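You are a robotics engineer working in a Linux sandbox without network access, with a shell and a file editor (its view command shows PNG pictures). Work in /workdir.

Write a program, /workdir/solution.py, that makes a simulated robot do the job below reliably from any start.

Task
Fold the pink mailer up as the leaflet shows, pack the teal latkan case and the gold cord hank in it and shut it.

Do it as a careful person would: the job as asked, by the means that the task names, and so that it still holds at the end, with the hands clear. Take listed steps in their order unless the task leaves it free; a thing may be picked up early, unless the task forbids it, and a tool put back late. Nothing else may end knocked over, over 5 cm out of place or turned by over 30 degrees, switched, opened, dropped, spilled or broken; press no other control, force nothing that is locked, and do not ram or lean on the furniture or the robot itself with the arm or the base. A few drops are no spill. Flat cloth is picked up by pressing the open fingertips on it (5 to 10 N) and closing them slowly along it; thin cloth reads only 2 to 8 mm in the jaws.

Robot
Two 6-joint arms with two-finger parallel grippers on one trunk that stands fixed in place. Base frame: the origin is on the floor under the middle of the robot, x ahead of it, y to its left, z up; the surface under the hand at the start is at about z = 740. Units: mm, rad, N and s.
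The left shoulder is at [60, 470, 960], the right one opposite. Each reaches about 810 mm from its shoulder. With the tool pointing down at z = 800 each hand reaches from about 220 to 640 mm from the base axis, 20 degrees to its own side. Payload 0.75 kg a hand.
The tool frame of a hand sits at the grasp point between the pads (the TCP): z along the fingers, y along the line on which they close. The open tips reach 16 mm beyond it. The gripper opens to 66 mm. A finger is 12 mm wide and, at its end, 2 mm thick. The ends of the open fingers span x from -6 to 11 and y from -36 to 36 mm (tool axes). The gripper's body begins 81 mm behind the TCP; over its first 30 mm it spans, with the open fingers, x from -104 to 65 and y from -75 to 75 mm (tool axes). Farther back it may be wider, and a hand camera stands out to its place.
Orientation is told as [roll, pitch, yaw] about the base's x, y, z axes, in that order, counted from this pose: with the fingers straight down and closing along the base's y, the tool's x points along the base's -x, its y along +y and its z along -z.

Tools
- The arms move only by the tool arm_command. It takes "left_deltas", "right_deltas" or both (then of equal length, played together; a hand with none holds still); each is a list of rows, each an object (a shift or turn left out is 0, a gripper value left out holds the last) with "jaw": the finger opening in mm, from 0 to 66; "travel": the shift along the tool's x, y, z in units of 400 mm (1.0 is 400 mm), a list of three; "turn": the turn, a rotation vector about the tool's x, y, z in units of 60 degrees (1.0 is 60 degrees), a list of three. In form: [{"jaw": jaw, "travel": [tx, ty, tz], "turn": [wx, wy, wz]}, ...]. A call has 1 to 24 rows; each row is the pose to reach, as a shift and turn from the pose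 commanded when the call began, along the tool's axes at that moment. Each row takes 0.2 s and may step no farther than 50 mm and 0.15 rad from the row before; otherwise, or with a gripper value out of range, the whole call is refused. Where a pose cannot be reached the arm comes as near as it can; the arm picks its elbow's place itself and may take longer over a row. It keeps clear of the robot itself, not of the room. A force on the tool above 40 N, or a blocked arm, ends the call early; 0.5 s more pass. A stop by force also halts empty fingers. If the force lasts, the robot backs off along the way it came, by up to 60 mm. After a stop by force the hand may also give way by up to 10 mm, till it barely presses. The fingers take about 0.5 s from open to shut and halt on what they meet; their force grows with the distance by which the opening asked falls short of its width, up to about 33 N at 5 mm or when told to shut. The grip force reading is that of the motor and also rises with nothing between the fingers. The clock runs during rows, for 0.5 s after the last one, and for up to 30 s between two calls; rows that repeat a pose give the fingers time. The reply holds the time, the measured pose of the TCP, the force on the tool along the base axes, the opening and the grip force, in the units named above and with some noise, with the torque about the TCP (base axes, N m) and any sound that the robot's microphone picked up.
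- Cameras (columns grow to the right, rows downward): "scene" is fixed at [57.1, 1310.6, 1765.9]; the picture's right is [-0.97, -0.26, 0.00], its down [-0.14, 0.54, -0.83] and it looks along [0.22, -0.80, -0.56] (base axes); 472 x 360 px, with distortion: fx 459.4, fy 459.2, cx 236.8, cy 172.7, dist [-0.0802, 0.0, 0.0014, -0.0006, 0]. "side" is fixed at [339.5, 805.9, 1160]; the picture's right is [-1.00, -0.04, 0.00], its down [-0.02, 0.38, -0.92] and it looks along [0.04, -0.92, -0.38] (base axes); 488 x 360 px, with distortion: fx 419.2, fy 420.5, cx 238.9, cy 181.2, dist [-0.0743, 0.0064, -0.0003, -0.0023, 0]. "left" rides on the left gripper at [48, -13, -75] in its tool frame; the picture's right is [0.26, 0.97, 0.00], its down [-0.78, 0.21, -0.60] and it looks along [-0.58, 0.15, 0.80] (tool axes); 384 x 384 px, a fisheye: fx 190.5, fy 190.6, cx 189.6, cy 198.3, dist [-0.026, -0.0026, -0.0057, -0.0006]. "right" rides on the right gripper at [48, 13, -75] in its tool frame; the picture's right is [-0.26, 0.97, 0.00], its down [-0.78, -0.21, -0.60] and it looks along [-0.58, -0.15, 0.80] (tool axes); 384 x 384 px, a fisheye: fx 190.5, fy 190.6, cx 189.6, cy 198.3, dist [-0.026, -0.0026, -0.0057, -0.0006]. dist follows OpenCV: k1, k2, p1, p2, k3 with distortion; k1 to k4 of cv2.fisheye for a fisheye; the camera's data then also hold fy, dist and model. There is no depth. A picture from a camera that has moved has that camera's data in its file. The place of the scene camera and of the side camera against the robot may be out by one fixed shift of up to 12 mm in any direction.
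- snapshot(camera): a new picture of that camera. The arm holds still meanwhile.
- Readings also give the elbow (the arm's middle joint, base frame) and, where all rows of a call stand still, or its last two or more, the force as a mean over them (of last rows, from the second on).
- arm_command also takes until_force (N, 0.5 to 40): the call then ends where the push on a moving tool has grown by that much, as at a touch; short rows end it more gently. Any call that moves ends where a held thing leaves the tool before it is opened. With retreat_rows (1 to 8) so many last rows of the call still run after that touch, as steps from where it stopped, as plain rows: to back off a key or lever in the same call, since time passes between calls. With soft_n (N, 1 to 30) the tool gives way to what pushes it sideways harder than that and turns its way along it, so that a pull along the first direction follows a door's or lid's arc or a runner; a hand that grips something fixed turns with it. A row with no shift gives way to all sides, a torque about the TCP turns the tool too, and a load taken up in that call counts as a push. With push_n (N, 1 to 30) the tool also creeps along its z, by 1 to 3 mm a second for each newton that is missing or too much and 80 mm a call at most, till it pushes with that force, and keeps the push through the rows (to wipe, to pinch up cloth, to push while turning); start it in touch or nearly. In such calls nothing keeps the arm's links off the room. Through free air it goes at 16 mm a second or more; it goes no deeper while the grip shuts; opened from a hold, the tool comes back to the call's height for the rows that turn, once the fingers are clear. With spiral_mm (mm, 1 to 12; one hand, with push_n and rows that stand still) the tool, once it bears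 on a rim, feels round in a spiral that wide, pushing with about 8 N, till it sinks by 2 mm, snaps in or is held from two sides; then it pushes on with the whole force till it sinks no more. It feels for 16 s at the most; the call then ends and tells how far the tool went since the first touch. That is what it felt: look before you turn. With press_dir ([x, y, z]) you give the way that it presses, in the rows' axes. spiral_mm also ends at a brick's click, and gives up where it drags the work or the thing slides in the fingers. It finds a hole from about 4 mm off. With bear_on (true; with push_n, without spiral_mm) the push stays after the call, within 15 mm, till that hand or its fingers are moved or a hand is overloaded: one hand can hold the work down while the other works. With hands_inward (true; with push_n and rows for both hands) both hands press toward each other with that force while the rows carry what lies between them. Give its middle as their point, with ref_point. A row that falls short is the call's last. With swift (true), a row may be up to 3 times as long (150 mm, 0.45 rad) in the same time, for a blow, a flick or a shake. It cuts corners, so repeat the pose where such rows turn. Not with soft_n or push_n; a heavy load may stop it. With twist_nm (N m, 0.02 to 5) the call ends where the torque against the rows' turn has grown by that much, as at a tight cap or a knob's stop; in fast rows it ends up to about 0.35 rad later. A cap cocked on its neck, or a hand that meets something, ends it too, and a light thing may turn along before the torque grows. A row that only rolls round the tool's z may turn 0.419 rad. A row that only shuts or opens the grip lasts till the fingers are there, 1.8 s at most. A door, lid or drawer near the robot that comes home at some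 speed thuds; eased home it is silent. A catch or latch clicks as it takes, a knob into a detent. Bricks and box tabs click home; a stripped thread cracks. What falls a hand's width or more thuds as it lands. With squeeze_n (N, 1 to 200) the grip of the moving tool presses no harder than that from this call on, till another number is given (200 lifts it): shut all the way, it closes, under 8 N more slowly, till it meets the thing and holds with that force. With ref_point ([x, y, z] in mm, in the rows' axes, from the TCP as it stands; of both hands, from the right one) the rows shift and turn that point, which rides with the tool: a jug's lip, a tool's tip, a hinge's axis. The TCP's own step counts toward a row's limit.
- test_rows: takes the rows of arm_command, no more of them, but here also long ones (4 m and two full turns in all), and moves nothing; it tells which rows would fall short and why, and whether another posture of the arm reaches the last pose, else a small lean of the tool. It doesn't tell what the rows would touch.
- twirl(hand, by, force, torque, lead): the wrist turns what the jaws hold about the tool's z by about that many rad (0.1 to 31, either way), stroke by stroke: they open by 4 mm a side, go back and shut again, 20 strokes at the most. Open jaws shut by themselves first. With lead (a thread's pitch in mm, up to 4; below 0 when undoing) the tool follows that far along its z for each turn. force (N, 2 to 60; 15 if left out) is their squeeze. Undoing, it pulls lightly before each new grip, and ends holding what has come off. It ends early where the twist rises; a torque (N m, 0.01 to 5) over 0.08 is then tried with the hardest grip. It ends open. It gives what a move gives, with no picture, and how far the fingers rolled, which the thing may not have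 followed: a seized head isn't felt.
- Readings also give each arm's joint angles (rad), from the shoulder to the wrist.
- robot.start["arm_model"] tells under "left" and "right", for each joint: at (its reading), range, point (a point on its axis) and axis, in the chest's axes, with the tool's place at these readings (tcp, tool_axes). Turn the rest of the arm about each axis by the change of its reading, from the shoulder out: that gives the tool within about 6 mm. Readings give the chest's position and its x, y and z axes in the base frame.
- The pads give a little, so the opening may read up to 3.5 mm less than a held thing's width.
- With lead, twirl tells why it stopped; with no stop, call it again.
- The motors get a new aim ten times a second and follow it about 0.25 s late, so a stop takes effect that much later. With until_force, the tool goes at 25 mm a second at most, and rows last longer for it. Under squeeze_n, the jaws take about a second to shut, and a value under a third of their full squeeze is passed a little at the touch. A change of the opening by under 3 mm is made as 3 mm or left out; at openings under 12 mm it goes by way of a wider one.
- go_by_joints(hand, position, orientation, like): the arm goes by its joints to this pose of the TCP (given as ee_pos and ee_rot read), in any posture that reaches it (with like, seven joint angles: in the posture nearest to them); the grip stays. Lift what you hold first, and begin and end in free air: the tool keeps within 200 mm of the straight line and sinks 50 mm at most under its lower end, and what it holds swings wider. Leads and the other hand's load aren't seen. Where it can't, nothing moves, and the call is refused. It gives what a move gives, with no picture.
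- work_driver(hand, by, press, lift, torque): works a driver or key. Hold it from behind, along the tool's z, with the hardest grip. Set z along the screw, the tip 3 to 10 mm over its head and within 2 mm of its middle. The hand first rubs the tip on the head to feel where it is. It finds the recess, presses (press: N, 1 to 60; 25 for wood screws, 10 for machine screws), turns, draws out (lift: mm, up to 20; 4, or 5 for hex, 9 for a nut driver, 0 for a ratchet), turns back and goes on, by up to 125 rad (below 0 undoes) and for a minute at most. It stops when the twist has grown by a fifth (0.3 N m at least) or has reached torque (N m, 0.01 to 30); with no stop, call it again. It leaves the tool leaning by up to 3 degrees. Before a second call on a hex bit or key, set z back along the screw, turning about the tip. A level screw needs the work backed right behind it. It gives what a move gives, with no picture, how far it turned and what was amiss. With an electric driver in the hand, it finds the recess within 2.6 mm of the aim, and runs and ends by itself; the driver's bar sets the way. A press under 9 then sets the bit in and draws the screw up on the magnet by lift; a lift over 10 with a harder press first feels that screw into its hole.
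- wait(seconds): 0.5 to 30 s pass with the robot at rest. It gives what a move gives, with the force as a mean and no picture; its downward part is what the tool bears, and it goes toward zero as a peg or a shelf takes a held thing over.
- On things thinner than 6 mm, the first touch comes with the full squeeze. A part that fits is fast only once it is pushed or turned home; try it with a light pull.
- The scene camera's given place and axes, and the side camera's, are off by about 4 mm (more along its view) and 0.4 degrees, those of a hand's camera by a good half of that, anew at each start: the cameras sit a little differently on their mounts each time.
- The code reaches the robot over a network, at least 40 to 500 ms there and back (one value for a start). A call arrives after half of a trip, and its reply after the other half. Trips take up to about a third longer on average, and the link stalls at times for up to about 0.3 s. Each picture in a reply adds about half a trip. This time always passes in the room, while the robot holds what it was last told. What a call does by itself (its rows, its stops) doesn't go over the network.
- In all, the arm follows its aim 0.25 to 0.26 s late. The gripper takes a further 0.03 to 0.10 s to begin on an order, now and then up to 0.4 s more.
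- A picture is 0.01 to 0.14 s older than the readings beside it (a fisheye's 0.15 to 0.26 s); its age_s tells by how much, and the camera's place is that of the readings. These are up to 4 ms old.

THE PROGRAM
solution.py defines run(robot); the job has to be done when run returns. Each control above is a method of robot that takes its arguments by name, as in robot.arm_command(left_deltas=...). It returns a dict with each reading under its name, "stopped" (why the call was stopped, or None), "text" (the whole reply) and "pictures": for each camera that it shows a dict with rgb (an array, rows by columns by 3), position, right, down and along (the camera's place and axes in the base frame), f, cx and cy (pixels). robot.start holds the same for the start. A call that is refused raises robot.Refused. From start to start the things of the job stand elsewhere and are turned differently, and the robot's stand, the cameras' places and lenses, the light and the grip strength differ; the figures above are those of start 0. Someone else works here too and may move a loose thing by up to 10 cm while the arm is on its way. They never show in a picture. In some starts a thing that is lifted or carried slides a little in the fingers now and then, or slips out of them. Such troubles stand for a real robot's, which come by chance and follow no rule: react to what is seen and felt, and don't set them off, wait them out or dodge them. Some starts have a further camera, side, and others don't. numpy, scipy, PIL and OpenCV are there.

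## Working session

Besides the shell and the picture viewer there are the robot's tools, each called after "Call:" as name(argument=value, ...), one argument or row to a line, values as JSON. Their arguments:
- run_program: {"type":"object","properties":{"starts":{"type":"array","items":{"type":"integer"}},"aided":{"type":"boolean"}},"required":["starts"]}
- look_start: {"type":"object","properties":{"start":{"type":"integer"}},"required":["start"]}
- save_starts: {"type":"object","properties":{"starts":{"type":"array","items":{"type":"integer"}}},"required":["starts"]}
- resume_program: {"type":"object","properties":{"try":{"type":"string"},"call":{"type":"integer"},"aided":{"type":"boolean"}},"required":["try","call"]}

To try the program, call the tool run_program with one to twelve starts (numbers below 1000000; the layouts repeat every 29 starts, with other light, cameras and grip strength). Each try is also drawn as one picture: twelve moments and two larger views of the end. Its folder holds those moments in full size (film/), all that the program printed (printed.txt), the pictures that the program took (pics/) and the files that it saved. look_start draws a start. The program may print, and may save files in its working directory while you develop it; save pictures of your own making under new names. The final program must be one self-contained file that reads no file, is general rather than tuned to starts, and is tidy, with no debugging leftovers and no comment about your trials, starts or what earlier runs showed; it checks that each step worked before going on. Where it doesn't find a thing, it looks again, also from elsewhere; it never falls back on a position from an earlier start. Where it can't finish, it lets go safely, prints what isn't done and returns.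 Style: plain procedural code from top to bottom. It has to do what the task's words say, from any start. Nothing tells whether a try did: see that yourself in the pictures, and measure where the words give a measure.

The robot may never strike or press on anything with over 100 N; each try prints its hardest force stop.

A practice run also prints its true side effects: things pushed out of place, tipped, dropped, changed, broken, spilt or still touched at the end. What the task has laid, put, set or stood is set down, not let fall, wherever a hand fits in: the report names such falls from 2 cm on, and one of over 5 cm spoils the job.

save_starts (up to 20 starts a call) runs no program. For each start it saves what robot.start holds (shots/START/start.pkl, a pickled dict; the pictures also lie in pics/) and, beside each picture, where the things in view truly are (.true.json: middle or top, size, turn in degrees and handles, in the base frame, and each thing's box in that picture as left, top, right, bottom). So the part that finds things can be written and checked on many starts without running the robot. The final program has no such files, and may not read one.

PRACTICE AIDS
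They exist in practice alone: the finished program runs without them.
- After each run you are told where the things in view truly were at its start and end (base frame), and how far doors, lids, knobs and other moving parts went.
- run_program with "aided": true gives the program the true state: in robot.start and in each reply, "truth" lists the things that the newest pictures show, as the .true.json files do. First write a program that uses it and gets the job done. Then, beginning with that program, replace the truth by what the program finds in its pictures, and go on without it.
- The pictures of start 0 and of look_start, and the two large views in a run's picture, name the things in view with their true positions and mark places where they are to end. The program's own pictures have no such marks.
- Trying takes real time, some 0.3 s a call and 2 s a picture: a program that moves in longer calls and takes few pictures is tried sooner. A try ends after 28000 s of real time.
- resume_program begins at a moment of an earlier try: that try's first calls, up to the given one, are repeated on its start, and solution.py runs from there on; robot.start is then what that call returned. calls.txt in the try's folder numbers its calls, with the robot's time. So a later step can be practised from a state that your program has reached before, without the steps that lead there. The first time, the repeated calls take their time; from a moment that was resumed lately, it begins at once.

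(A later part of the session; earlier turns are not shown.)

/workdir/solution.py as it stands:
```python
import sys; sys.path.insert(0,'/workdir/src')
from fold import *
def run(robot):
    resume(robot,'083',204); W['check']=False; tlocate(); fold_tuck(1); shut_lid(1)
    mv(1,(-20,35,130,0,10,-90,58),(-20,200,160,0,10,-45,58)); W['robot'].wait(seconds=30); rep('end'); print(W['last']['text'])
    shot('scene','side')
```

```bash
cd /workdir && wc -l src/*.py solution.py util.py
```

```text
   61 src/calib.py
  120 src/dev.py
  183 src/fold.py
   26 src/kin.py
   74 src/model.py
   73 src/motion.py
    6 solution.py
   41 util.py
  584 total
```

```bash
cd /workdir && cat src/fold.py
```

```text
from dev import *
def cs(a): return np.array([np.cos(np.radians(a)),np.sin(np.radians(a))])
def drag(goal,u=0,v=110,lv=15,spin=0,lu=0):
    mv2([(u,v,100,lu,lv,spin,0),(u,v,7,lu,lv,spin,0),(u,v,-.5,lu,lv,spin,0,0,4)])
    b0=W['box'].copy(); L=[];Rr=[]
    for t in np.linspace(0,1,12)[1:]:
        W['box'][:3]=b0[:3]+t*(np.array(goal)-b0[:3]); L.append(T(1,u,v,-.5,lu,lv,spin,0,0,15)); Rr.append(T(-1,u,v,-.5,lu,lv,spin,0,0,15))
    both(L,Rr)
    mv2([(u,v,100,lu,lv,spin,0)]); tlocate(); rep('dragged')
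def hold(s,u,v,lu=0,lv=20,spin=0,push=(0,0,-16)):
    mv(s,(u,v,100,lu,lv,spin,0),(u,v,9,lu,lv,spin,0),(u,v,2.8,lu,lv,spin,0,0,4),(u,v,2.8,lu,lv,spin,0,0,4,push)); W['held']=(u,v,100,lu,lv,spin,0)
    rep('hold',(s,0))
def unhold(s): mv(s,W['held'][:2]+(5,)+W['held'][3:],W['held'],(0,150,110,0,15,W['held'][5],0))
def park(s,*spins): mv(s,*[(15,150,125,0,15,sp,0) for sp in spins or (0,)])
def flap_pose(u,v,out,side=0,lu=0):
    c,n=cs(out)
    return lambda xz,lv=12,st=6,j=30,F=(0,0): (u-n*xz[0],v+c*xz[0],xz[1]+1.4,-n*(lv-4)+lu,c*lv+side,out,j,1,st,(-n*F[0],c*F[0],F[1]))
def lift_edge(s,name,P,L,first,N=7,jaw=30):
    for k in (1,1.25,1.5):
        n=N*k
        mv(s,P((L+10,100),12,25,jaw),P((L+10,6),12,25,jaw),P((L+6,-1.4),12,4,jaw,(0,-4)),P((L-1,-1.4),12,3,jaw,(-.4*n,-4)),P((L-1,-1.4),12,3,jaw,(-1.2*n,-4)),P((L-1,-1.4),12,3,jaw,(-n,0)),
           *[P((L-1)*cs(a)-[0,1.4],12,8,jaw,-n*np.interp(a,[20,45],[1,.5])*cs(a)+n/5*cs(a+90)) for a in (1.5,3,4.5,6,7.5,9,11,13,15.5,18,21,24,*range(27,first+1,4))]); rep('lifted',(s or 1,1),(-s or -1,0))
        mv(s,*[P((L+14)*cs(a),12,12,jaw) for a in np.linspace(first-10,8,5)]); tlocate(); rep('free')
        if isinstance(W['robot'].r,Fake) or tang()[name]>10: break
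def sweep(P,L,last,d,jaw=30,lean=28,force=2):
    path=[]
    for a in range(8,last+1,4):
        xz=L*cs(a)-d*cs(max(a,72)); path.append(P((xz[0],max(xz[1],1) if a<90 else xz[1]),np.interp(a,[72,150],[12,lean]),8,np.interp(a,[60,110],[jaw,30]),force*np.interp(a,[15,40,90,180],[0,.6,1,1.6])*cs(a+90)))
    return path
def overfold(s,P,L,last,dwell=0,jaw=30,lean=28):
    path=sweep(P,L,last,.28*L,jaw,lean)
    mv(s,*path[::2],path[-1]); rep('over',(s,1),(-s,0))
    if dwell: W['robot'].wait(seconds=dwell)
    mv(s,*[p[:8]+(14,) for p in path[:16:-4]],P((L+4)*cs(65),12,14),P((L*.6,100),12,25)); tlocate(); rep('free')
def crease(s,name,u,v,out,L,first,last,dwell=0):
    P=flap_pose(u,v,out); lift_edge(s,name,P,L,first); overfold(s,P,L,last,dwell)
def ear_grip(s,a,jaw,back=0,step=8,push=(0,0,0),tilt=12):
    """pose that grips the back ear while the back wall stands at a degrees"""
    RB=boxframe(W['box'])[1]; Q=rv([0,-np.radians(a),0])@rv([-s*np.radians(tilt),0,0])
    R=RB@Q@rv([0,np.radians(W['grip'][0]),0])@rv([0,0,W['grip'][1]*s])@R0
    return (B(56.5,s*90,1.4)+RB@Q@[38,0,32]+RB@[-.35*back,0,back],R,jaw,step,RB@np.array(push))
def raise_back(s,a0,a1,rel=38,spin=0,push=0):
    h=HAND[s]; W['grip']=(rel,np.radians(spin))
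    go(h,ear_grip(s,a0,56,60,25),ear_grip(s,a0,56,0,15)); go(h,ear_grip(s,a0,0)); rep('gripped',(s,0))
    go(h,ear_grip(s,a0,0,0,8,(0,0,-push)),*[ear_grip(s,a,0,0,8,(0,0,-push)) for a in np.linspace(a0,a1,12)]); rep('raised',(s,0),(-s,0))
def leave_back(s,a1,a0):
    h=HAND[s]
    if a0!=a1: go(h,*[ear_grip(s,a,0) for a in np.linspace(a1,a0,6)])
    go(h,ear_grip(s,a0,56)); go(h,ear_grip(s,a0,56,70,25)); tlocate(); rep('left')
def front_ear(s,dwell=14):
    def P(a,r=33,z=44,j=56,st=9): return (-62+r*cs(a)[1],90+r*cs(a)[0],z,-8,10,90,j,-1,st)
    H=lambda lu:(-20,30,2.8,lu,20,0,0,0,4,(-2,0,-16))
    park(s,90); hold(-s,-20,30,0,20,0,(0,0,-16)); mv(-s,H(-15)); assume(front=78)
    mv(s,P(-32,38,110,56,25),P(-32,38,44,56,20),*[P(a) for a in range(-15,91,15)]); mv(-s,H(0)); rep('half',(s,-1))
    mv(s,P(105),P(120),*[(-35.5,62,44,-8,10,90,j,-1,6) for j in (44,32,25,25)]); rep('pushed',(s,-1),(-s,0))
    W['robot'].wait(seconds=dwell); rep('held')
    mv(s,*[(u,62,44,-8,10,90,j,1,6) for u,j in ((-60,34),(-59,44),(-58,54),(-57,62),(-57,62),(-63,62))],(-66,62,110,-8,10,90,62,1,25)); assume(**{'fear'+'RL'[s>0]:88})
    unhold(-s); park(s,0); assume(front=87); tlocate(); rep('free')
def front_lift(N=9,first=45):
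    L=62
    def P(xz,st=8,F=(0,0),side=0,turn=8):
        return (-56.5-xz[0]-5*cs(max(turn,0))[1],18+5*cs(side)[0],xz[1]+1.4-5*cs(side)[1],-8,side,90+turn,66,1,st,(-F[0],.25*F[0],F[1]))
    H=lambda n,z=2.8,F=20:(17,19,z,0,28,0,0,0,4,(-.6*n,-.2*n,-F))
    def up(a,n=N,side=0,turn=8): return P((L-1)*cs(a)-[0,1.4],8,-n*cs(a)+2*cs(a+90),side,turn)
    mv2([P((L+10,100),25),P((L+10,6),25)],[H(0,60,0)[:8]+(25,),H(0,9,0)[:8]+(15,)])
    for l,r in [(P((L+6,-1.4),4,(0,-4)),H(0,2.8,0)),(P((L+3,-1.4),4,(0,-4)),H(0))]: mv2([l],[r])
    K=((.4,4),(.8,4),(1.1,4),(1.1,2),(1,0)); mv2([P((L-1,-1.4),3,(-k*N,-z)) for k,z in K],[H(k*N) for k,z in K]); rep('pushed',(1,1),(-1,0))
    mv(1,*[up(a) for a in (1.5,3,4.5,6,7.5,9)]); rep('lifted',(1,1))
    mv(1,*[up(9,N,sd) for sd in range(2,21,2)]); rep('rolled',(1,1))
    mv(1,*[up(9,N,20,t) for t in range(6,-7,-2)]); rep('turned',(1,1))
    for A in ((11,13,15.5,18,21,24),range(27,first+1,3)):
        n=[N*np.interp(a,[20,45],[1,.5]) for a in A]
        mv2([up(a,k,20,-6) for a,k in zip(A,n)],[H(k) for k in n]); rep('lifted',(1,1),(-1,0))
    mv2([P((L+14)*cs(a),12,(0,0),20,0) for a in np.linspace(first-10,10,5)],[H(0)]); tlocate(); rep('free')
def front_wall(last=140):
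    park(1,0,90); front_lift(); front_over(last)
def front_over(last):
    assume(front=20)
    mv(-1,(17,19,3,0,28,0,0),(17,28,12,0,24,0,0),(17,37,9,0,20,0,0),(17,37,2.8,0,20,0,0,0,3),(17,37,2.8,0,20,0,0,0,4,(-4,0,-18))); W['held']=(17,37,100,0,20,0,0)
    P=flap_pose(-56.5,42,90,18); path=sweep(P,62,last,21,66,18,5.5)
    mv(1,*path[::2],path[-1]); rep('sweep',(1,1),(-1,0)); W['robot'].wait(seconds=20); rep('held',(1,1))
    front_exit(path,P)
def front_exit(path,P):
    mv(1,*[p[:8]+(14,) for p in path[:20:-4]],P((18,46),14,14,50),P((26,60),12,14,60),P((26,100),12,25,60)); assume(front=87); unhold(-1); tlocate(); rep('free')
def need(name,lo,hi=999):
    if not isinstance(W['robot'].r,Fake) and not lo<=tang()[name]<=hi: raise SystemExit(f'{name} is {tang()[name]}')
def set_tops(u=6):
    LR=((1,1),(-1,1)); P=flap_pose(u,160,0,0,0); lift_edge(0,'innerL',P,63,59,8)
    path=sweep(P,63,76,24); mv(0,*path[::2],path[-1]); assume(innerL=80,innerR=80)
    Q=lambda v,z,lv,j,F=0,H=0,st=6:(u,v,z,0,lv,0,j,-1,st,(0,-H,-F))
    mv(0,Q(143,25,8,28),Q(143,8,8,28),Q(143,4,8,28,0,0,3),Q(143,4,8,21,0,2),Q(142,4,8,21,0,4),Q(141,4,8,21,0,6),Q(141,4,8,21,0,6)); rep('centred',*LR); tlocate()
    mv(0,Q(141.5,2.8,6,21,14,6)); assume(innerL=30,topL=80,innerR=30,topR=80)
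    mv(0,*[Q(142,2.8,lv,j,15,H) for lv,j,H in ((4,20,6),(-3,19,7),(-10,18,10),(-17,15,14),(-23,12,18)) for _ in range(4)]); rep('pushed',*LR)
    W['robot'].wait(seconds=20); rep('dwell',*LR)
    mv(0,Q(142,2.8,-23,14,10,0),Q(140,2.8,-15,28,6),Q(138,3,-5,44,2),Q(136,8,2,54)); mv(0,Q(136,30,5,56,st=15),Q(136,100,5,56,st=25)); tlocate(); rep('open')
    assume(innerL=12,innerR=12,topL=70,topR=70)
def hold_back(s):
    raise_back(s,tang()['back'] if not isinstance(W['robot'].r,Fake) else 42,91,60,-179,12); assume(back=88); a=91
    for i in range(3):
        e=88.5-{**tang(),**W.get('assume',{})}['back']
        if abs(e)<1.5: break
        a+=e; go(HAND[s],ear_grip(s,a,0,0,8,(0,0,-12))); rep('trim',(s,0))
    tlocate()
def deep(lv,j,ask=None,F=0,z=26,u=-20,lu=-20): return (u,94.8,z,lu,lv,0,j,1,6,(0,0,-F),ask)
def width(s): return W['read'][HAND[s]+'_grip_width']
def pinch_side(s):
    mv(s,deep(22,32,z=32,u=-36,lu=-9),deep(12,32,z=32,u=-34,lu=-13),deep(4,33,z=29,u=-26,lu=-18),deep(-4,34)); rep('deep',(s,1))
    mv(s,*[deep(-5,28,24,2,24)]*2,*[deep(-6,23,14,2,24)]*2)
    for i in range(5):
        mv(s,*[deep(-6,max(width(s)-4,10),0,2,24)]*4); rep('toggle',(s,1))
        if width(s)<11: break
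    mv(s,*[deep(-5,10,0,0)]*2)
def ratchet(s,n=1):
    for i in range(n):
        mv(s,*[deep(-4,10,9.5,0,28)]*3,deep(5,10,9.5,0,28)); mv(s,*[deep(5,10,0,0,28)]*4,*[deep(-6,10,0,4,27)]*2); rep('stroke',(s,1))
def wall_pose(v,z,lv,jaw,F=(0,0),f=1,st=6): return (-30,93.3+v,z,np.interp(lv,[5,20],[-12,-8]),lv,0,jaw,f,st,(0,*F))
def raise_outer(s,u=0,lu=0,last=78,dwell=10):
    def P(xz,F=(0,0),st=6,lv=42): return (u,93.3+xz[0],xz[1]+1.4,lu,lv,0,0,0,st,(0,*F))
    mv(s,P((100,100),st=25),P((76,6),st=25),P((76,1),st=4),P((65,1),(-4,0),4)); rep('push',(s,0),(-s,0))
    path=[P(63*cs(a)+[np.interp(a,[0,50],[2,4]),np.interp(a,[0,10,50],[1,-1,-6])],(-np.interp(a,[0,45,70],[5,3,1.5]),0),8) for a in (2,4,7,*range(last%6+6,last+1,6))]
    mv(s,*path); rep('raised',(s,0),(-s,0)); W['robot'].wait(seconds=dwell)
    mv(s,*[p[:9] for p in path[::-2][:4]],P((75,35),st=12),P((100,100),st=25)); tlocate(); rep('free')
def roll(s,a0):
    P=wall_pose
    mv(s,P(110,90,45,60,st=25),P(88,32,45,60,st=20),P(44,31,45,60,st=8)); rep('straddle',(s,1))
    mv(s,P(30,40,45,60),P(12,45,45,60),P(3.5,44,45,60)); rep('upright',(s,1))
    mv(s,P(3.5,38,38,62),P(3.5,33,30,62),P(3.5,32,22,62)); rep('over',(s,1))
    mv(s,*[P(np.interp(j,[20,56],[1.5,3]),32,22,j) for j in range(56,27,-4)]); rep('hooked',(s,1)); assume(**{'outer'+'RL'[s>0]:90,'top'+'RL'[s>0]:80,'inner'+'RL'[s>0]:80})
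def back_ears():
    for s in (1,-1):
        k='RL'[s>0]
        park(s); hold(-s,30,48,0,14); crease(s,'bear'+k,84,90,0,51,56,184,6); assume(**{'bear'+k:92}); unhold(-s); need('bear'+k,75)
def back_set():
    hold(1,-8,44,-15,17); raise_back(-1,0,90,38,0,4); assume(back=45); W['robot'].wait(seconds=15); rep('dwell'); leave_back(-1,90,56); park(-1); unhold(1); tlocate(); rep('set'); need('back',38)
def titem(name):
    t=tru()[name]; b=tbox(); uv=(rv([0,0,-b[2]])@np.r_[np.array(t['centre'][:2])-b[:2],0])[:2]; return uv[0],uv[1],t['yaw']-np.degrees(b[2])
def pack(s,item,height,below,lean=20,at=21):
    u,v,yaw=item; v*=s; spin=(s*(yaw-90))%180-180; z=height-10
    mv(s,(-30,200,130,0,5,0,66),(-30,230,130,0,0,spin,66),(u,v,90,0,0,spin,66),(u,v,z+15,0,0,spin,66),(u,v,z,0,0,spin,66,0,5))
    mv(s,*[(u,v,z,0,0,spin,0)]*6,squeeze_n=12); rep('gripped',(s,0)); print(W['read'][HAND[s]+'_finger_force'])
    low=below+z+13; A=lambda d,j=0,st=15:(at-d*cs(lean)[1],0,low+d*cs(lean)[0],-lean,0,-90,j,0,st)
    mv(s,(u,v,40,0,0,spin,0,0,10),(u,v,120,0,0,spin,0),(-30,220,130,-lean/2,0,-90,0),A(115,0,25)); rep('above',(s,0))
    mv(s,A(15),A(0,0,5),A(0)); rep('down',(s,0)); print([tru().get(n) for n in ('teal latkan case','gold cord hank')])
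    mv(s,*[A(0,52)]*3,squeeze_n=200); mv(s,A(15,52,5),A(115,52),(-30,170,140,-10,5,-45,52),(-30,170,140,0,10,0,52)); rep('packed'); print([tru().get(n) for n in ('teal latkan case','gold cord hank')]); tlocate()
def front_pose(z,j,F=0,st=25,back=0): return (-57-back,22+.23*(z-42),z,-1,13,90,j,0,st,(0,0,-F))
def hold_front(s):
    P=front_pose
    mv(s,(-75,190,130,0,10,0,30),(-75,190,130,0,10,90,30),P(100,30,back=20),P(80,30),P(42,30,0,12)); mv(s,*[P(42,0)]*4,P(42,0,8)); rep('front held',(s,0))
def free_front(s):
    P=front_pose
    mv(s,*[P(43,26)]*3,P(80,26,0,15),P(100,26,back=20),(-75,190,130,0,10,90,30),(-75,190,140,0,10,0,40))
def lid_pose(s,uz,lean,jaw,f=0,F=0,st=8,v=35,lv=14,ask=None):
    RB=boxframe(W['box'])[1]; R=RB@rv([0,-np.radians(lean),0])@rv([-s*np.radians(lv),0,0])@rv([0,0,-s*np.pi/2])@R0
    return (B(uz[0],s*v,uz[1])-R@tip(f*s,jaw),R,jaw if ask is None else ask,st,np.array([0,0,-F]))
HINGE=np.array([56.5,64.3]); RIDGE=HINGE+[0,109.6]
def break_tuck(s,last=80):
    h=HAND[s]; P=lambda f,j,d=4,F=0,st=8:lid_pose(s,RIDGE+d*cs(90+f),f,j,0,F,st,35+.25*d)
    mv(s,(-40,190,200,0,10,-90,40),(20,110,250,0,14,-90,40)); go(h,P(0,40,72,0,20),P(0,40)); go(h,*[P(0,0)]*4,P(0,0,4,10)); rep('gripped',(s,0))
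    go(h,*[P(f,0,4,10) for f in range(10,last+1,10)]); rep('bent',(s,0)); W['robot'].wait(seconds=5)
    go(h,P(60,0,4,6),P(42,0),*[P(42,30)]*3,P(42,30,80,0,15),P(30,30,90,0,15)); assume(tuck=42); tlocate(); rep('free')
def vee(s,lam,f,F=0,r=85,d=39):
    a=HINGE+109.6*cs(90+lam)+d*cs(90+lam+f)+1.4*cs(lam+f); b=HINGE+r*cs(90+lam)+1.4*cs(lam); e=b-a
    return lid_pose(s,b,np.degrees(np.arctan2(e[1],e[0])),np.hypot(*e),1,F,6)
def fold_tuck(s):
    h=HAND[s]; P=lambda f,d=39,st=8:lid_pose(s,RIDGE+d*cs(90+f)+1.4*cs(f),np.interp(f,[90,120],[0,-6]),np.interp(f,[90,125],[62,42]),-1,np.interp(f,[40,70,100,125],[0,4,4,0]),st)
    go(h,lid_pose(s,(16,245),0,62,-1,0,15),lid_pose(s,(25,218),0,62,-1,0,15),*[P(f) for f in range(45,91,9)]); rep('swept',(s,-s)); assume(tuck=120)
    go(h,*[P(f) for f in range(100,126,5)],*[vee(s,0,128)]*3); rep('vee',(s,s))
def shut_lid(s):
    h=HAND[s]; P=lambda lam,F,lean,jaw:lid_pose(s,HINGE+85*cs(90+lam)+1.4*cs(lam),lean,jaw,1,F,6)
    for A in ((0,3,6,10,15,20),range(25,46,5),range(50,71,4)): go(h,*[vee(s,a,128,np.interp(a,[0,4,20,60],[3,8,6,3])) for a in A]); rep('lid',(s,s))
    go(h,P(70,2,35,40),P(71,2,20,50),P(72,2,6,58)); rep('opened',(s,s))
    for a in (80,85,88,90): go(h,*[P(a,3,6,58)]*2); rep('down',(s,s))
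    for F in (10,): go(h,*[P(90,F,6,58)]*3); rep('press',(s,s))
    go(h,P(90,0,6,58),P(80,0,6,58)); rep('off',(s,s))
def wing(s,last=166,dwell=15,w=38):
    def G(a,j,z=137,st=8,f=0,lu=0,spin=None,off=0):
        uv=np.array([56.5,82])+w*cs(a+90)+off*cs(a); return (*uv,z,lu,-.45*lu,a-90 if spin is None else spin,j,f,st)
    mv(s,(-20,190,190,0,5,0,40),(56.5,190,185,0,0,-90,40),G(0,40,175,15),G(0,40)); mv(s,*[G(0,0)]*4); rep('gripped',(s,0))
    mv(s,*[G(a,0,spin=a-90+min(a,10)) for a in range(5,46,5)]); rep('twist',(s,0),(-s,0))
    mv(s,*[G(a,0,spin=a-80) for a in range(50,86,5)]); rep('twist',(s,0),(-s,0))
    Q=lambda a,j=40:G(a,j,135,8,1,np.interp(a,[85,140],[0,-22]),np.interp(a,[85,140],[5,-15]),np.interp(a,[85,150],[1.4,6]))
    mv(s,*[Q(85,j) for j in (10,20,30,40)],*[Q(a) for a in np.linspace(90,last,10)]); rep('over',(s,1),(-s,0)); W['robot'].wait(seconds=dwell); rep('dwell')
    mv(s,*[Q(a) for a in np.linspace(last,85,6)],G(85,40,135,8,1,0,5,12),G(85,40,185,15,1,0,5,12),(-30,170,190,0,10,0,40)); assume(**{'wing'+'RL'[s>0]:90}); rep('wing')
```

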